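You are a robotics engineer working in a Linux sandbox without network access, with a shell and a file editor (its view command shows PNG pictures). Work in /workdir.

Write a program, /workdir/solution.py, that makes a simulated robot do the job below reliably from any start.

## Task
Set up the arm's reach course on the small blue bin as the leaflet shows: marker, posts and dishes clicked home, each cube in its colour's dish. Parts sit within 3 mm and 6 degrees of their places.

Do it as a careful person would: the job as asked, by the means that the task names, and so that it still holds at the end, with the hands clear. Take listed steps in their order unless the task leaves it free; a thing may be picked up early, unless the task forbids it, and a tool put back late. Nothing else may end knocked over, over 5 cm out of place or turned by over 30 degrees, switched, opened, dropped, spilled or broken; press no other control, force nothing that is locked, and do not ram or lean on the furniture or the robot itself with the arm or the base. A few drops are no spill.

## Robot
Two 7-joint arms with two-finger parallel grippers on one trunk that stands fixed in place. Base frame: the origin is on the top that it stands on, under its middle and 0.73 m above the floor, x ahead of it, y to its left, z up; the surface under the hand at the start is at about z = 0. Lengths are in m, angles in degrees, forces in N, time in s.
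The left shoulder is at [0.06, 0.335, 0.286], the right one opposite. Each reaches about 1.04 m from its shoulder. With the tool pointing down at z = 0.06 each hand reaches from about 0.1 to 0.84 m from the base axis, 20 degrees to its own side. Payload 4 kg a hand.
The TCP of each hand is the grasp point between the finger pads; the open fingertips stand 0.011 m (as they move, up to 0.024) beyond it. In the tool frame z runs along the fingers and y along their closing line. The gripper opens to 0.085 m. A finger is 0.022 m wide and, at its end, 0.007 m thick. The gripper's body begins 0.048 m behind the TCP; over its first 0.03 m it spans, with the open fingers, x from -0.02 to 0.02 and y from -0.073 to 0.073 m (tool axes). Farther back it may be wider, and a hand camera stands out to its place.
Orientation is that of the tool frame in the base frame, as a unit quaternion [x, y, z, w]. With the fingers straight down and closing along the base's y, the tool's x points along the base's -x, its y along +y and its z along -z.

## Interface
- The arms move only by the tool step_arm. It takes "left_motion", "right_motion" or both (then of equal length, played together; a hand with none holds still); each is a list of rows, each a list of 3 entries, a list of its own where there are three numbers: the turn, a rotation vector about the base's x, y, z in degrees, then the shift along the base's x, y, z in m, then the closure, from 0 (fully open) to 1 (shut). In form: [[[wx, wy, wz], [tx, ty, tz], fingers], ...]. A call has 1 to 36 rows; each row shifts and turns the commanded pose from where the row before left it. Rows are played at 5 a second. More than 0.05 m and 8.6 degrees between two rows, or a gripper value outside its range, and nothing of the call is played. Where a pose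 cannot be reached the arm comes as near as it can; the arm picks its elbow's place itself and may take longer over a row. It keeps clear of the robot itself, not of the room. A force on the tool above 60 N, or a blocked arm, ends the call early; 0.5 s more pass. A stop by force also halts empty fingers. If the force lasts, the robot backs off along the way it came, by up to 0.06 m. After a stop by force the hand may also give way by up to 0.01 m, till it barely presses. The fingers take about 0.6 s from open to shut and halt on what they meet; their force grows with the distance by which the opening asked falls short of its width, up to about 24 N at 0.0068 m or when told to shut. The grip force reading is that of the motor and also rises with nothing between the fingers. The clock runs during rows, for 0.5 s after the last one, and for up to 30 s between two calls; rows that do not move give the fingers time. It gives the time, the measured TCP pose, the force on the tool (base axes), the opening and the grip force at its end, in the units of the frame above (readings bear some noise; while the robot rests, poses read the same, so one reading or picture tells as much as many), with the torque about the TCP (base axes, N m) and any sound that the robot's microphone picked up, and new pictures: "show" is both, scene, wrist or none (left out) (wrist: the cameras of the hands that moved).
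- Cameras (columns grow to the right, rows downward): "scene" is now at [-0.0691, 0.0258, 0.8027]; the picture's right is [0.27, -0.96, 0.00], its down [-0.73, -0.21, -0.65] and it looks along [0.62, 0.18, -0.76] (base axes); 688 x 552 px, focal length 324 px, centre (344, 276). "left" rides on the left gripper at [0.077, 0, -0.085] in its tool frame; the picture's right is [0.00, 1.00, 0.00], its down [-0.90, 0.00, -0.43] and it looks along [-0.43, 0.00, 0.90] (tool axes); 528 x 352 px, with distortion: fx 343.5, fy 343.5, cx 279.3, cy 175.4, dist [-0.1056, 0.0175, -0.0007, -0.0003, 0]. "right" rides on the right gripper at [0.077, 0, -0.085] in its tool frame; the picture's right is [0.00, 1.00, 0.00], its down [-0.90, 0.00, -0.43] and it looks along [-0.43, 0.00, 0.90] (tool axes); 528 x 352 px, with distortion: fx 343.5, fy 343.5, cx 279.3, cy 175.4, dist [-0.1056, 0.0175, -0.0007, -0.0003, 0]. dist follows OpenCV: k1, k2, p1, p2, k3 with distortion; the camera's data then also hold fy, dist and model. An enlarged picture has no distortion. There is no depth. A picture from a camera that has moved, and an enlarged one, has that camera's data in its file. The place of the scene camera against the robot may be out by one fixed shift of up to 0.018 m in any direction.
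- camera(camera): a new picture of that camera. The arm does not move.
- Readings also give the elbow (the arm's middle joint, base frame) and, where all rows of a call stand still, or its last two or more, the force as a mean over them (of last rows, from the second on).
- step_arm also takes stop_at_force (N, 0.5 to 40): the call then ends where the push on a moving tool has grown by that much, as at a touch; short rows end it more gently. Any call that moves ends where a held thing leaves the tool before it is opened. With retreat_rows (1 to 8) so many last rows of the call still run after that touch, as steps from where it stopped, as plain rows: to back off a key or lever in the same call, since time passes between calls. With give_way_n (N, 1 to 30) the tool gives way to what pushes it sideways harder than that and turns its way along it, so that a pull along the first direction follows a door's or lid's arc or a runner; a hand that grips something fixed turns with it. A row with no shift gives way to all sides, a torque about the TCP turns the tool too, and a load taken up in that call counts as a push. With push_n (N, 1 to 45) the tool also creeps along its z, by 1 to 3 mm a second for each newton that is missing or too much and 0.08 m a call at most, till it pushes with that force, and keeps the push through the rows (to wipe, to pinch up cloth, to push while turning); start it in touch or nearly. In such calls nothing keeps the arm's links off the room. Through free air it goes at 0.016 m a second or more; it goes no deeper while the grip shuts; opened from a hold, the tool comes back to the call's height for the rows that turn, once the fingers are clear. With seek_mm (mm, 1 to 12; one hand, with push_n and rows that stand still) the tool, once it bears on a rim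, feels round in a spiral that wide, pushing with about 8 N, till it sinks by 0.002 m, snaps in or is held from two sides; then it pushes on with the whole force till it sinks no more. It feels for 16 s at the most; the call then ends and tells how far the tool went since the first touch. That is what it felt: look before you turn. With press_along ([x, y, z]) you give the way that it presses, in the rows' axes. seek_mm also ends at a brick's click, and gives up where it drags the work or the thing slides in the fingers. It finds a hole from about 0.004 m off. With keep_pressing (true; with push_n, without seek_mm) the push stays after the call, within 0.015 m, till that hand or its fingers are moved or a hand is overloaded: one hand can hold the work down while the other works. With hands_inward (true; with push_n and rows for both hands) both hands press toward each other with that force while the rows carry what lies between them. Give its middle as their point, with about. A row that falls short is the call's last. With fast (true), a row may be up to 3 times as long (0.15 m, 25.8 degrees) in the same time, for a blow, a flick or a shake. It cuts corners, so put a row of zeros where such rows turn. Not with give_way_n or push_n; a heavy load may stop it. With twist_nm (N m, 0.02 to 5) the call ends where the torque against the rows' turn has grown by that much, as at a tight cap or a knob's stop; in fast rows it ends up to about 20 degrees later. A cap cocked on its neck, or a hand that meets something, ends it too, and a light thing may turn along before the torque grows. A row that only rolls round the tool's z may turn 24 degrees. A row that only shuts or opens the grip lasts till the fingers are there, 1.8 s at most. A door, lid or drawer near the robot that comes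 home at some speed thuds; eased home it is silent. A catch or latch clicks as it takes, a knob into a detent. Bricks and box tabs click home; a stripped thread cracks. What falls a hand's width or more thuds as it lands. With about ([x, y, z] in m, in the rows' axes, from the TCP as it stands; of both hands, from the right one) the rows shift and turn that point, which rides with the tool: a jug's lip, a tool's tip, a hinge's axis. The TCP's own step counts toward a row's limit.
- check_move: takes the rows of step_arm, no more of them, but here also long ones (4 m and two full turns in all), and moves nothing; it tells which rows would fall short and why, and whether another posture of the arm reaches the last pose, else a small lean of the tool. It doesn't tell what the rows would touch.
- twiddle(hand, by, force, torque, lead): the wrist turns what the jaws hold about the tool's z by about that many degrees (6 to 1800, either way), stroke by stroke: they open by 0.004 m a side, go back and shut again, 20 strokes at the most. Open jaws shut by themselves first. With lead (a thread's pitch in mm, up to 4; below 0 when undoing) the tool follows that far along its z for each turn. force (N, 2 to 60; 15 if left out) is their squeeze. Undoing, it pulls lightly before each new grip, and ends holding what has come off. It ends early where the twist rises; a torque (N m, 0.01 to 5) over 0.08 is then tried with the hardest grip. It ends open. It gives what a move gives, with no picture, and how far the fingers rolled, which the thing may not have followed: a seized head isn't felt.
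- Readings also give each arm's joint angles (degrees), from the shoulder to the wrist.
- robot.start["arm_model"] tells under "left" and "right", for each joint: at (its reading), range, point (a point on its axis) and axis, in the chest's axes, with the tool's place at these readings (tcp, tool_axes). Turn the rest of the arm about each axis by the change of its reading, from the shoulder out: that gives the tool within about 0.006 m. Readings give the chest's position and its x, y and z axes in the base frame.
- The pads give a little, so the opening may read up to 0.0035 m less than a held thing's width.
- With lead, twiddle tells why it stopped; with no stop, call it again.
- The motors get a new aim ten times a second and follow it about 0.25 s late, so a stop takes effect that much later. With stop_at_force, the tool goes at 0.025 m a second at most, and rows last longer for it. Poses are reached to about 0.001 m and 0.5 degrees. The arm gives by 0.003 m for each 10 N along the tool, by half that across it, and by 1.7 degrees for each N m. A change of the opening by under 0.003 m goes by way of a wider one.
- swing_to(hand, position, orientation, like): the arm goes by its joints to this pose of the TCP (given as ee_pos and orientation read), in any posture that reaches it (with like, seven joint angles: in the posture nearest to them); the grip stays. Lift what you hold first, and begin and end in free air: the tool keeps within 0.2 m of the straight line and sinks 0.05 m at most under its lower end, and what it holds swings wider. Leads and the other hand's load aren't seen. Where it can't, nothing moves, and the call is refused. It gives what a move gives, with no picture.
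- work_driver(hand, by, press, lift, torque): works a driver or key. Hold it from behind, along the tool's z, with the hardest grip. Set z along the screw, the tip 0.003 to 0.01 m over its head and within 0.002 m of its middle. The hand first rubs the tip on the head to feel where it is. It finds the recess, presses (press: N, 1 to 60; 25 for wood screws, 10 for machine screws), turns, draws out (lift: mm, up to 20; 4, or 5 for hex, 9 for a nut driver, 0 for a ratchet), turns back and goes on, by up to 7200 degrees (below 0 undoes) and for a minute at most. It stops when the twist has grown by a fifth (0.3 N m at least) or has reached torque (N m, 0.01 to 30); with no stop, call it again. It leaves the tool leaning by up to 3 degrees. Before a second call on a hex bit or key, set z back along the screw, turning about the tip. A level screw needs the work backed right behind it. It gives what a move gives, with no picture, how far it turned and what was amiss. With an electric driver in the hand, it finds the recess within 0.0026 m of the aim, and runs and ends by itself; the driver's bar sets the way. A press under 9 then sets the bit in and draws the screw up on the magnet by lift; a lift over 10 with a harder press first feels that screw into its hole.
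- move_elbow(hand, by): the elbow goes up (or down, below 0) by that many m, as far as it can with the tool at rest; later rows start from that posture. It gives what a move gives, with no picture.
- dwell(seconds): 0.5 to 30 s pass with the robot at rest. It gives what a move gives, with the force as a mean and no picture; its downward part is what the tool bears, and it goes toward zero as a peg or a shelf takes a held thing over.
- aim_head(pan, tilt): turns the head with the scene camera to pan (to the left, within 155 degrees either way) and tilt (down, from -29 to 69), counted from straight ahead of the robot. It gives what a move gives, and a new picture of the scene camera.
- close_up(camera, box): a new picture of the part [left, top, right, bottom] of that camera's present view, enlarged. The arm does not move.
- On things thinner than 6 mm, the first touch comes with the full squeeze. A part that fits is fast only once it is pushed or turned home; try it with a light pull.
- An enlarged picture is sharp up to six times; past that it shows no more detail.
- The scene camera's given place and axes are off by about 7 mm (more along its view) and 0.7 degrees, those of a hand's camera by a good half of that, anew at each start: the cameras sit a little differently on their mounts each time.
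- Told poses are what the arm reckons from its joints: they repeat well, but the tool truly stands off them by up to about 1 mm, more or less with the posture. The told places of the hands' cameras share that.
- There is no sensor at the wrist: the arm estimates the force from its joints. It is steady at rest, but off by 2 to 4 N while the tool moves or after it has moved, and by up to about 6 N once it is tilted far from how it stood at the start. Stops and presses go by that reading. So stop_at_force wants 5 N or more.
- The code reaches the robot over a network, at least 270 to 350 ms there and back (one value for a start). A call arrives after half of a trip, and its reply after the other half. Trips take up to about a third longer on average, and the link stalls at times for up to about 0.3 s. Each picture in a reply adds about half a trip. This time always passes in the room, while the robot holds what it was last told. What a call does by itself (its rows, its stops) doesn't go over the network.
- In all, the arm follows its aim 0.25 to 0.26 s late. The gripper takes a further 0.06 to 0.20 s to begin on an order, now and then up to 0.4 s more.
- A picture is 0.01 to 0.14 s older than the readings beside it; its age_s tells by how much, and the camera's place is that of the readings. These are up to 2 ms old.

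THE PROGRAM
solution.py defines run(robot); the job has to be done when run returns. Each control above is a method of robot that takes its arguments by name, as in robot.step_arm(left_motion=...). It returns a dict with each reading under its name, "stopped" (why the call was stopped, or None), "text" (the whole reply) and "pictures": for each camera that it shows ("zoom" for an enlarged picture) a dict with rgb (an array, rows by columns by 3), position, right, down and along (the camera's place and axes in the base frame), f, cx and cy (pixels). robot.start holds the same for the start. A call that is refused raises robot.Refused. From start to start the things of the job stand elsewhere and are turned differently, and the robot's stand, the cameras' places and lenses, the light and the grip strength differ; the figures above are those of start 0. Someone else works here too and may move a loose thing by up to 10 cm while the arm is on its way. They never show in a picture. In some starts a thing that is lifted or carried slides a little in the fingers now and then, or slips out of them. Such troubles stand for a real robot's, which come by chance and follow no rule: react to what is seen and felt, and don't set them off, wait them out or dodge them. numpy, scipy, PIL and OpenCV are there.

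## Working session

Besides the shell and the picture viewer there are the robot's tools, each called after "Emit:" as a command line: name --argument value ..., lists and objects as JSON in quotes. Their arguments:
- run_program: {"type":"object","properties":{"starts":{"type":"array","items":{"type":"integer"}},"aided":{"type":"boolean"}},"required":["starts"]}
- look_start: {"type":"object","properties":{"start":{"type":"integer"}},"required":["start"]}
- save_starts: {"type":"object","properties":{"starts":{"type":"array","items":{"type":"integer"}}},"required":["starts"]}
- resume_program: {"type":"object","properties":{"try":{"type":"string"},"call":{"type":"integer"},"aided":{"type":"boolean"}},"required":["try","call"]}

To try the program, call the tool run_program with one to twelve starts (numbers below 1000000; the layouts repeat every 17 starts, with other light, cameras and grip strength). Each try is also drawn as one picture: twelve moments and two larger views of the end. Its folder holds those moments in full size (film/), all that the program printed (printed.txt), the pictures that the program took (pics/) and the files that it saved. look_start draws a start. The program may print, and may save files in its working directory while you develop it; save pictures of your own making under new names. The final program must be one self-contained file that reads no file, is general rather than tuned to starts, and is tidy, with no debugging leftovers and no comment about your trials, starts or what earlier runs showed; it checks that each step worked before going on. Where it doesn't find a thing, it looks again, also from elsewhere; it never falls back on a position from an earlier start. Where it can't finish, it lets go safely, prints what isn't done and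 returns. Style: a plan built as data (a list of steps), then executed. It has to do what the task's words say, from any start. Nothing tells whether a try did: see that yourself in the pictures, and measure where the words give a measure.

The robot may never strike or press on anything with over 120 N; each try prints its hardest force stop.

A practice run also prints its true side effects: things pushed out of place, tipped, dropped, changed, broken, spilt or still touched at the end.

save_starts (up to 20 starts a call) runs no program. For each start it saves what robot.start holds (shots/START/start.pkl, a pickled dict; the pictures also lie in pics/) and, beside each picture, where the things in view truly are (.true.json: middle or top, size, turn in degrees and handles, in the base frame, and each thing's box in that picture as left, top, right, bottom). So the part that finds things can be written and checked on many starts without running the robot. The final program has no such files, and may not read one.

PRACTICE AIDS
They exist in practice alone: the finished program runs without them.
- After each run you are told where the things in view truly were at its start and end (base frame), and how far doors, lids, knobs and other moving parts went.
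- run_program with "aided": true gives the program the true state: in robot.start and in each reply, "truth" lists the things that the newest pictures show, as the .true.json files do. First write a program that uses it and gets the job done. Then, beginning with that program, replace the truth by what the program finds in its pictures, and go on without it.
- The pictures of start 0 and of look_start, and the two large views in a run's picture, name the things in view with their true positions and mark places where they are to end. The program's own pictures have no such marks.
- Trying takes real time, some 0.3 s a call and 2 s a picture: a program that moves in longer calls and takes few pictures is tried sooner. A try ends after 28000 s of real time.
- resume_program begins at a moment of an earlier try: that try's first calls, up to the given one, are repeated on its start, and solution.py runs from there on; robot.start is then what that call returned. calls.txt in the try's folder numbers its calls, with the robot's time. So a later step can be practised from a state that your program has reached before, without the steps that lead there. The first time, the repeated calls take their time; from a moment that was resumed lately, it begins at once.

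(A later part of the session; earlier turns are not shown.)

View /workdir/view/a.png

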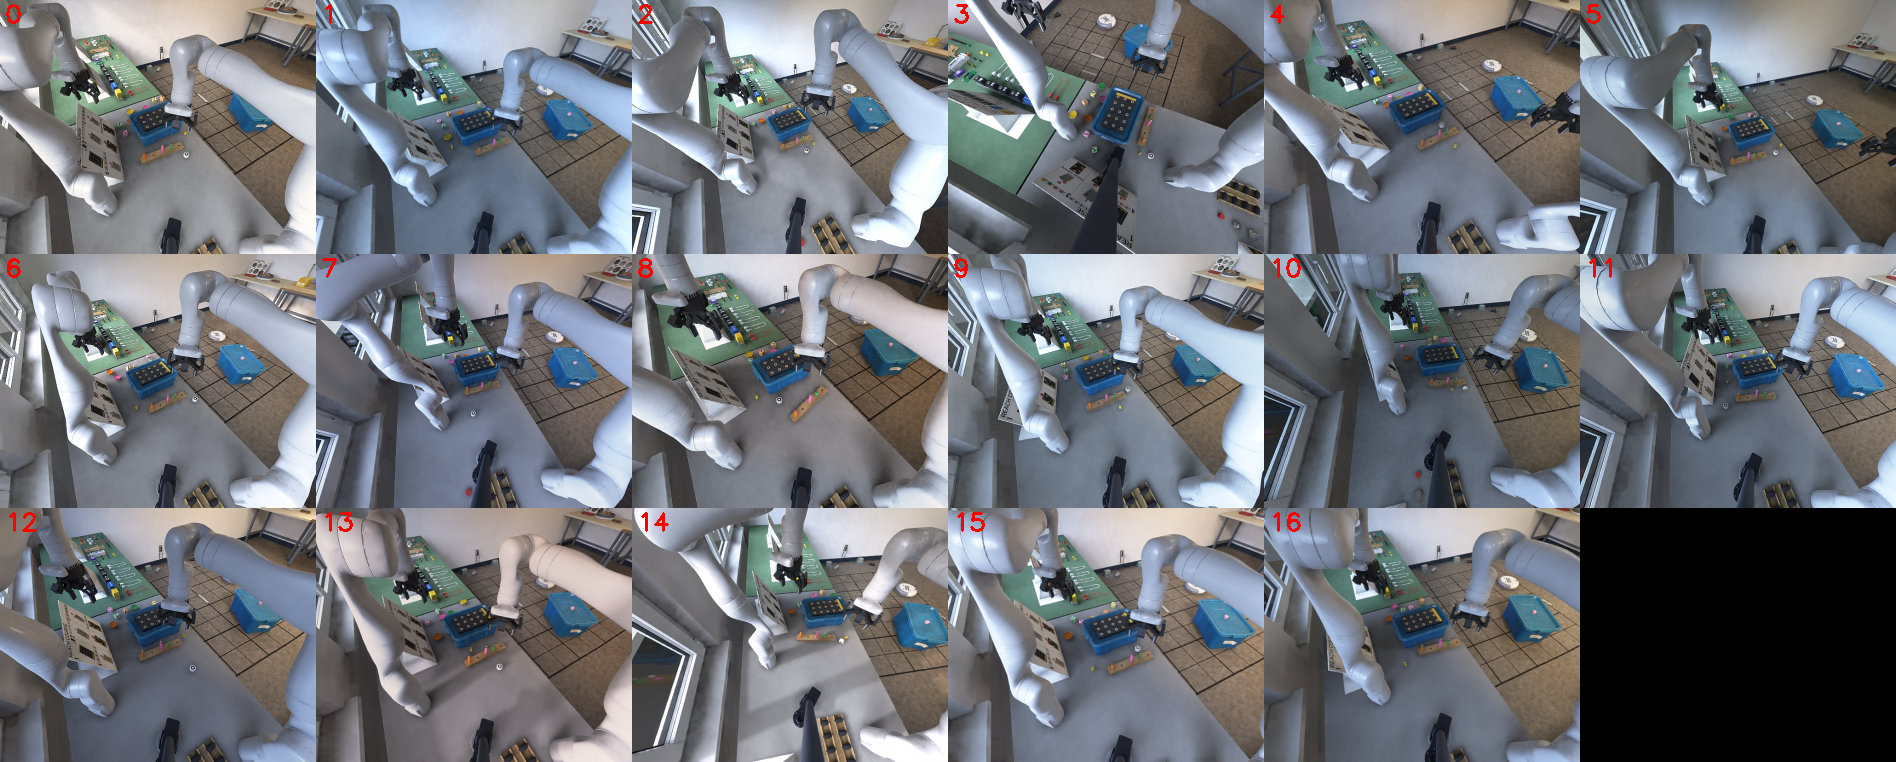

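```bash
cd /workdir && cat src/10_head.py
```

```text
"""Sets up the reach course on the small blue bin.

The job is a list of steps (build_plan) that Job carries out. Every part is found by fitting its shape
to the hand camera's pictures, and is checked after the grip, over its place and after the release.
Poses are 4 x 4 matrices in the base frame; a part's own frame has its origin in the middle of its
lower end and z along its axis. Lengths are in m.
"""
import itertools
from collections import namedtuple

import cv2
import numpy as np
from scipy.optimize import least_squares
from scipy.sparse.csgraph import dijkstra
from scipy.spatial import Delaunay
from scipy.spatial.distance import cdist
from scipy.spatial.transform import Rotation

# The leaflet's course: (column, row) of each hole, counted from the plate's middle by a reader who has
# the yellow stripe nearest. Columns grow to the right, rows away from the stripe.
MARKER_HOLE = (1, -2)
POST_HOLES = {"yellow": (-1, -1), "green": (1, 0), "orange": (-1, 1), "pink": (0, 2)}
TOLERANCE, TURN_TOLERANCE = 0.003, 6

# The kit's measures.
PITCH = np.array([0.045, 0.046])
HOLES = np.array([[i * PITCH[0], j * PITCH[1], 0] for i in range(-1, 2) for j in range(-2, 3)])
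PLATE_TOP, RIM_TOP, LID_FLOOR, HOLDER_TOP = 0.133, 0.128, 0.117, 0.018
STRIPE = np.array([[x, y, 0] for x in np.linspace(-0.066, 0.066, 11) for y in (-0.121, -0.111, -0.101)])
BIN_HALF, PLATE_HALF = (0.111, 0.165), (0.066, 0.121)
PEG, PIN, DISH_FLOOR, DISH_TOP, CUBE = 0.012, 0.010, 0.018, 0.024, 0.031
POST_BODY = {"yellow": 0.028, "green": 0.042, "orange": 0.056, "pink": 0.070}
LEAFLET_HALF, LEAFLET_DEPTH, LEAFLET_TOP, LEAFLET_LEAN = 0.21, 0.195, 0.268, np.radians(27)

# Colours: hue and its tolerance (degrees), and the saturations at which a pixel begins to count,
# counts in full, and is too strong to count.
Colour = namedtuple("Colour", "hue tolerance faint full strong")
PLASTIC = {"yellow": Colour(50, 15, 0.25, 0.50, 2), "green": Colour(135, 32, 0.18, 0.38, 2),
           "orange": Colour(23, 14, 0.42, 0.60, 2), "pink": Colour(325, 30, 0.15, 0.32, 2)}
PAPER = {"yellow": Colour(49, 22, 0.10, 0.24, 0.68), "green": Colour(130, 40, 0.06, 0.15, 0.52),
         "orange": Colour(25, 16, 0.12, 0.26, 0.68), "pink": Colour(330, 32, 0.08, 0.20, 2)}
WOOD, BLUE, WHITE = Colour(30, 16, 0.12, 0.24, 0.58), Colour(203, 20, 0.35, 0.55, 2), None

# The hand, in the tool frame.
FULL_OPENING, FINGER_HALF = 0.0853, 0.011
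CAMERA_PLACE = np.array([0.077, 0, -0.085])
CAMERA_AXES = np.array([[0, 1, 0], [-0.9025, 0, -0.4307], [-0.4307, 0, 0.9025]]).T
TOOL_DOWN = np.diag([-1.0, 1.0, -1.0])
UP = np.array([0.0, 0.0, 1.0])
RANDOM = np.random.default_rng(0)

# The way to and from a part, how far the fingers open to let it go, and the tool's greatest lean (degrees).
LIFT, BACK, LET_GO, STEEPEST = 0.025, 0.075, 0.011, 70

# Square grips: how much wider than the part the fingers open, and how much higher than usual they take it.
# Rough grips, which only serve to fetch a part out of a corner, open by more.
Style = namedtuple("Style", "spare higher")
STYLES = (Style(0.016, 0), Style(0.009, 0.004))
ROUGH_SPARES = (0.012, 0.022, 0.032, 0.070)

# The cost of a rough grip beyond which the part is rather pushed out of its corner first.
AWKWARD = 11

# The tilts (degrees) at which a part that has fallen can lie on the level.
LYING = {"marker": (90, 47, 180), "post": (90,), "dish": (47, 180, 90), "cube": (), "holder": ()}

# The levels on which a part with a peg can stand, and how deep it is sunk in them.
STANDS = ((0, 0), (HOLDER_TOP, PEG), (HOLDER_TOP, 0), (LID_FLOOR, 0), (PLATE_TOP, PEG), (PLATE_TOP, 0))

# Forces (N) that feel for a seat, that find a peg's hole, that click a part home and that overcome a stiff catch.
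FEEL, PROBE, CLICK, STIFF = 6, 11, 17, 27

# Where a part is tried around its aim while it meets the rim of its seat: a honeycomb, from the middle outward.
NUDGES = sorted((0.0015 * np.array([i + j / 2, 0.866 * j])
                 for i in range(-2, 3) for j in range(-2, 3) if abs(i + j) <= 2),
                key=lambda nudge: np.hypot(nudge[0], 1.1 * nudge[1]))

# Scores of a sighting: enough to follow a known part, to take it for found, to reach for it,
# and to be certain of it and of the way up in which it rests.
FOLLOWED, FOUND, SURE, CERTAIN = 0.30, 0.42, 0.60, 0.78


class Setback(Exception):
    """An attempt that did not work out and may be tried again."""


# ---------------------------------------------------------------- geometry

def unit(vector):
    vector = np.asarray(vector, float)
    return vector / np.maximum(np.linalg.norm(vector, axis=-1, keepdims=True), 1e-12)


def wrap(angle):
    return (angle + np.pi) % (2 * np.pi) - np.pi


def ramp(value, low, high):
    return np.clip((value - low) / (high - low), 0, 1)


def make_pose(rotation=np.eye(3), place=(0, 0, 0)):
    rotation, place = np.asarray(rotation, float), np.asarray(place, float)
    pose = np.zeros(np.broadcast_shapes(rotation.shape[:-2], place.shape[:-1]) + (4, 4))
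    pose[..., :3, :3], pose[..., :3, 3], pose[..., 3, 3] = rotation, place, 1
    return pose


def turn(axis, angle):
    """Rotation matrices about 'x', 'y' or 'z' for angles (radians) of any shape."""
    angle = np.asarray(angle, float)
    vectors = angle.reshape(-1, 1) * np.eye(3)["xyz".index(axis)]
    return Rotation.from_rotvec(vectors).as_matrix().reshape(angle.shape + (3, 3))


def level_pose(x, y, z, yaw):
    return make_pose(turn("z", yaw), np.stack(np.broadcast_arrays(x, y, z), -1))


def yaw_of(pose):
    return np.arctan2(pose[..., 1, 0], pose[..., 0, 0])


def tilt_of(pose):
    return np.degrees(np.arccos(np.clip(pose[..., 2, 2], -1, 1)))


def shifted(pose, by):
    return make_pose(pose[..., :3, :3], pose[..., :3, 3] + by)


def to_world(pose, points):
    """Points of a frame in the base frame; several poses give one set of points each."""
    place = pose[..., :3, 3] if pose.ndim == 2 else pose[..., None, :3, 3]
    return np.asarray(points) @ pose[..., :3, :3].swapaxes(-1, -2) + place


def to_local(pose, points):
    return (np.asarray(points) - pose[:3, 3]) @ pose[:3, :3]


def beyond(*excesses):
    """The signed distance from a shape, given how far points lie past its faces in square directions."""
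    return np.sqrt(sum(np.maximum(excess, 0) ** 2 for excess in excesses)) + np.minimum(np.maximum.reduce(excesses), 0)


class Round:
    """Cylinders (bottom, top, radius) on one axis. The second is the body, with rings drawn on its top."""

    def __init__(self, *cylinders, rings=()):
        self.cylinders, self.rings = cylinders, rings
        self.low, self.high, self.radius = cylinders[min(1, len(cylinders) - 1)]
        self.middle = np.array([0, 0, (self.low + self.high) / 2])
        self.height = cylinders[-1][1]
        self.spins = np.radians(np.arange(0, 360, 15))

    def distance(self, points):
        radial = np.hypot(points[..., 0], points[..., 1])
        return np.minimum.reduce([beyond(radial - radius, np.abs(points[..., 2] - (low + high) / 2) - (high - low) / 2)
                                  for low, high, radius in self.cylinders])

    def edges(self, eye):
        """Points on the edges as seen from eye, the edges' directions, and which belong to the body."""
        found = []
        circles = [(z, radius, index == 1) for index, (low, high, radius) in enumerate(self.cylinders)
                   for z in (low, high) if index == 1 or z in (0, self.height)]
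        for z, radius, body in circles + [(self.high, radius, True) for radius in self.rings]:
            for angle in np.linspace(0, 2 * np.pi, int(10 + 1300 * radius), endpoint=False):
                cos, sin = np.cos(angle), np.sin(angle)
                found.append((radius * cos, radius * sin, z, -sin, cos, 0, body))
        for index, (low, high, radius) in enumerate(self.cylinders):
            if np.hypot(*eye[:2]) > radius:
                half = np.arccos(radius / np.hypot(*eye[:2]))
                for angle in np.arctan2(eye[1], eye[0]) + np.array([-half, half]):
                    found += [(radius * np.cos(angle), radius * np.sin(angle), z, 0, 0, 1, index == 1)
                              for z in np.arange(low + 0.0015, high - 0.001, 0.0025)]
        found = np.array(found)
        return found[:, :3], found[:, 3:6], found[:, 6] > 0


class Block:
    """A box that stands on its origin."""

    def __init__(self, half_x, half_y, height):
        self.half = np.array([half_x, half_y, height / 2])
        self.low, self.high, self.radius, self.height = 0.0, height, half_x, height
        self.middle = np.array([0, 0, height / 2])
        self.spins = np.radians(np.arange(0, 360, 90))

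    def distance(self, points):
        return beyond(*(np.abs(points[..., k] - self.middle[k]) - self.half[k] for k in range(3)))

    def edges(self, eye):
        points, directions = [], []
        for axis in range(3):
            for signs in itertools.product((-1, 1), repeat=2):
                for along in np.linspace(-0.75, 0.75, int(5 + 120 * self.half[axis])):
                    points.append(np.insert(np.array(signs, float), axis, along) * self.half + self.middle)
                    directions.append(np.eye(3)[axis])
        return np.array(points), np.array(directions), np.ones(len(points), bool)


class Balls:
    def __init__(self, centres, radii):
        self.centres, self.radii = centres, radii

    def distance(self, points):
        return (cdist(points.reshape(-1, 3), self.centres) - self.radii).min(1).reshape(points.shape[:-1])


class Tub:
    """The bin: rounded, narrower below and recessed at its sides, with a rim round its lid and a latch at each end."""

    @staticmethod
    def distance(points):
        x, y, z = np.abs(points[..., 0]), np.abs(points[..., 1]), points[..., 2]
        taper = 0.004 + (0.017 + 0.004 * (y < 0.055)) * ramp(z, 0.1, 0)
        rim, wall = (beyond(x - BIN_HALF[0] + inset + radius, y - BIN_HALF[1] + inset + radius) - radius
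                     for inset, radius in ((0, 0.035), (taper, 0.030)))
        return np.minimum.reduce([beyond(wall, z - LID_FLOOR),
                                  beyond(np.abs(rim + 0.01) - 0.01, np.abs(z - RIM_TOP + 0.012) - 0.012),
                                  beyond(x - 0.04, y - BIN_HALF[1] - 0.012, np.abs(z - 0.105) - 0.012)])


class Easel:
    """The leaflet on its stand: x along its lower edge, y from that edge to the back."""

    @staticmethod
    def distance(points):
        x, y, z = np.moveaxis(points, -1, 0)
        face = z * np.sin(LEAFLET_LEAN) - y * np.cos(LEAFLET_LEAN)
        return np.maximum.reduce([face, np.abs(x) - LEAFLET_HALF, y - LEAFLET_DEPTH, z - LEAFLET_TOP])

    @staticmethod
    def on_sheet(spots):
        across, up = np.moveaxis(np.asarray(spots, float), -1, 0)
        return np.stack([across, up * np.sin(LEAFLET_LEAN), up * np.cos(LEAFLET_LEAN)], -1)


class Part:
    """A thing on the table. A part of the course also knows what carries it, and where."""

    def __init__(self, name, kind, shape, colour, base=None, seat=(0, 0, 0)):
        self.name, self.kind, self.shape, self.colour = name, kind, shape, colour
        self.base, self.seat = base, np.array(seat, float)
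        self.width = CUBE if kind == "cube" else 2 * shape.radius
        self.pegged = kind in ("marker", "post")
        self.entry = {"dish": PIN, "cube": DISH_TOP - DISH_FLOOR}.get(kind, PEG)
        self.pose = None
        self.score = 0.0
        self.last_place = None
        self.ruled_out = []
        self.failed_picks = []
        self.attempts = 0
        self.vain_searches = 0
        self.propped = False
        self.seated = False
        self.home = False

    @property
    def middle(self):
        return to_world(self.pose, self.shape.middle)

    @property
    def strayed(self):
        """Whether the part has ever been lost or let go, so that it may lie any way up."""
        return self.last_place is not None

    @property
    def sure(self):
        """Whether the sighting is good enough for a grip."""
        return self.score >= SURE

    def flipped(self, pose):
        """The pose with the part end for end and its body where it was."""
        return pose @ make_pose(turn("y", np.pi), 2 * self.shape.middle)

    def overlaps(self, other):
        return self.shape.distance(to_local(self.pose, other.middle)) < 0.5 * other.shape.radius

    def lose(self, last_pose, still_in_the_way=False):
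        """Notes that the part has to be looked for. Its last pose may stay as something to keep clear of."""
        self.last_place = to_world(last_pose, self.shape.middle)
        self.pose = last_pose if still_in_the_way else None
        self.score, self.seated, self.home = 0.0, False, False

    def forget(self, mistaken_pose=None):
        """Drops a sighting that has not held up. Where it was shown to be mistaken, the part isn't sought again."""
        if mistaken_pose is not None:
            self.ruled_out.append(to_world(mistaken_pose, self.shape.middle))
        self.pose, self.score, self.seated = None, 0.0, False


def build_kit():
    """The course's parts by name, in the order of the leaflet's steps, the low ones first."""
    peg = (0, PEG, 0.005)
    marker = Round(peg, (PEG, 0.030, 0.016), rings=(0.0112, 0.0051))
    dish = Round((0, 0.015, 0.013), (0.015, DISH_TOP, 0.0265), rings=(0.0235,))
    cube = Block(0.015, 0.015, CUBE)
    posts, dishes, cubes = [], [], []
    for colour, hole in POST_HOLES.items():
        top = PEG + POST_BODY[colour]
        post = Round(peg, (PEG, top, 0.0075), (top, top + PIN, 0.004))
        posts.append(Part(f"{colour} post", "post", post, PLASTIC[colour], None, (*PITCH * hole, -PEG)))
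        dishes.append(Part(f"{colour} dish", "dish", dish, PLASTIC[colour], posts[-1], (0, 0, top)))
        cubes.append(Part(f"{colour} cube", "cube", cube, PAPER[colour], dishes[-1], (0, 0, DISH_FLOOR)))
    first = Part("start marker", "marker", marker, WHITE, None, (*PITCH * MARKER_HOLE, -PEG))
    return {part.name: part for part in [first] + posts + dishes + cubes}


# Margin is the least gap that the hand keeps; the fingertips may come that near a floor without cost.
Obstacle = namedtuple("Obstacle", "shape pose margin floor")
TABLE = Obstacle(Block(3, 3, 0.5), make_pose(place=(0, 0, -0.5)), 0.001, True)
LOW_AIR = Obstacle(Block(3, 3, 0.555), make_pose(place=(0, 0, -0.5)), 0, False)
UNSEEN = Obstacle(Block(3, 3, 0.5 + LEAFLET_TOP), make_pose(place=(0, 0, -0.5)), 0, False)
STAND = [Obstacle(Block(0.095, 0.035, 0.125), make_pose(place=(-0.03, 0, 0)), 0.005, False),
         Obstacle(Block(0.055, 0.055, 0.07), np.eye(4), 0.003, False),
         Obstacle(Block(0.03, 0.018, 0.68), make_pose(turn("y", -0.19), (0, 0, 0.1)), 0.010, False),
         Obstacle(Block(0.09, 0.09, 0.22), make_pose(place=(-0.10, 0, 0.70)), 0.015, False)]


class World:
    """What is known of the room."""

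    def __init__(self, parts):
        self.parts = parts
        self.plate = None
        self.leaflet = None
        self.holder = Part("post holder", "holder", Block(0.024, 0.140, HOLDER_TOP), WOOD)
        self.arm_bases = []
        self.stay_high = True
        self.table_spots = []

    def move_plate(self, pose):
        """Takes a new pose of the plate; what sits on it goes along."""
        for part in self.parts.values():
            if part.seated:
                part.pose = pose @ np.linalg.inv(self.plate) @ part.pose
        self.plate = pose

    def goal(self, part):
        """The part's place as the leaflet has it."""
        return (self.plate if part.base is None else self.goal(part.base)) @ make_pose(place=part.seat)

    def landing(self, part):
        """The part's place on what carries it, as that stands now."""
        base = self.plate if part.base is None else part.base.pose
        return make_pose(self.plate[:3, :3], to_world(base, part.seat))

    def offset(self, part):
        """How far the part is from its place: the shift of its middle, and its turn in degrees."""
        error = np.linalg.inv(self.goal(part)) @ part.pose
        twist = abs(np.degrees(wrap(4 * yaw_of(error))) / 4) * (part.kind == "cube")
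        return np.linalg.norm(to_world(error, part.shape.middle) - part.shape.middle), np.hypot(tilt_of(error), twist)

    def fixtures(self, without=None):
        """The obstacles that stay where they are: the robot's stand, the bin, the leaflet and the course so far."""
        found = STAND + self.arm_bases
        if self.leaflet is not None:
            found.append(Obstacle(Easel, self.leaflet, 0.008, False))
        if self.plate is not None:
            foot = shifted(self.plate, -UP * self.plate[2, 3])
            found.append(Obstacle(Block(*PLATE_HALF, self.plate[2, 3]), foot, 0.001, True))
            found.append(Obstacle(Tub, foot, 0.001, False))
        for part in [self.holder] + [part for part in self.parts.values() if part.home]:
            if part.pose is not None and part is not without:
                carries = part is self.holder or (without is not None and part is without.base)
                found.append(Obstacle(part.shape, part.pose, 0.001 if carries else 0.002, carries))
        return found

    def things(self, without=None):
        """The fixtures and the loose parts."""
        return self.fixtures(without) + [Obstacle(part.shape, part.pose, 0.002, False) for part in self.parts.values()
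                                         if part.pose is not None and not part.home and part is not without]

    def obstacles(self, arm, without=None):
        """All that an arm has to keep clear of."""
        return [UNSEEN if self.stay_high else TABLE, arm.other_arm] + self.things(without)

    def on_known_table(self, points):
        """Whether the points lie among spots where something has been seen to stand."""
        return Delaunay(np.array(self.table_spots)[:, :2]).find_simplex(points[..., :2]) >= 0

    def floor(self, points):
        """The height of what lies under the points. Those that are low enough may be under the bin's rim."""
        points = np.asarray(points, float)
        height = np.zeros(points.shape[:-1])
        tiers = [(self.holder.pose, self.holder.shape.half[:2], HOLDER_TOP),
                 (self.plate, BIN_HALF, LID_FLOOR), (self.plate, PLATE_HALF, PLATE_TOP)]
        for pose, half, top in tiers:
            if pose is not None:
                over = (np.abs(to_local(pose, points)[..., :2]) < half).all(-1) & (points[..., 2] > top - 0.02)
                height = np.where(over, top, height)
        return height


def gap(obstacles, points):
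    return np.minimum.reduce([item.shape.distance(to_local(item.pose, points)) for item in obstacles])


def hidden(obstacles, points, eye, depth=0.001):
    """Whether an obstacle stands between each of the points and the eye."""
    steps = np.concatenate([np.arange(0.0005, 0.03, 0.004), np.arange(0.03, 0.35, 0.009)])
    steps = np.minimum(steps, np.linalg.norm(eye - points, axis=-1)[..., None])
    lines = points[..., None, :] + steps[..., None] * unit(eye - points)[..., None, :]
    return (gap(obstacles, lines) < -depth).any(-1)
```

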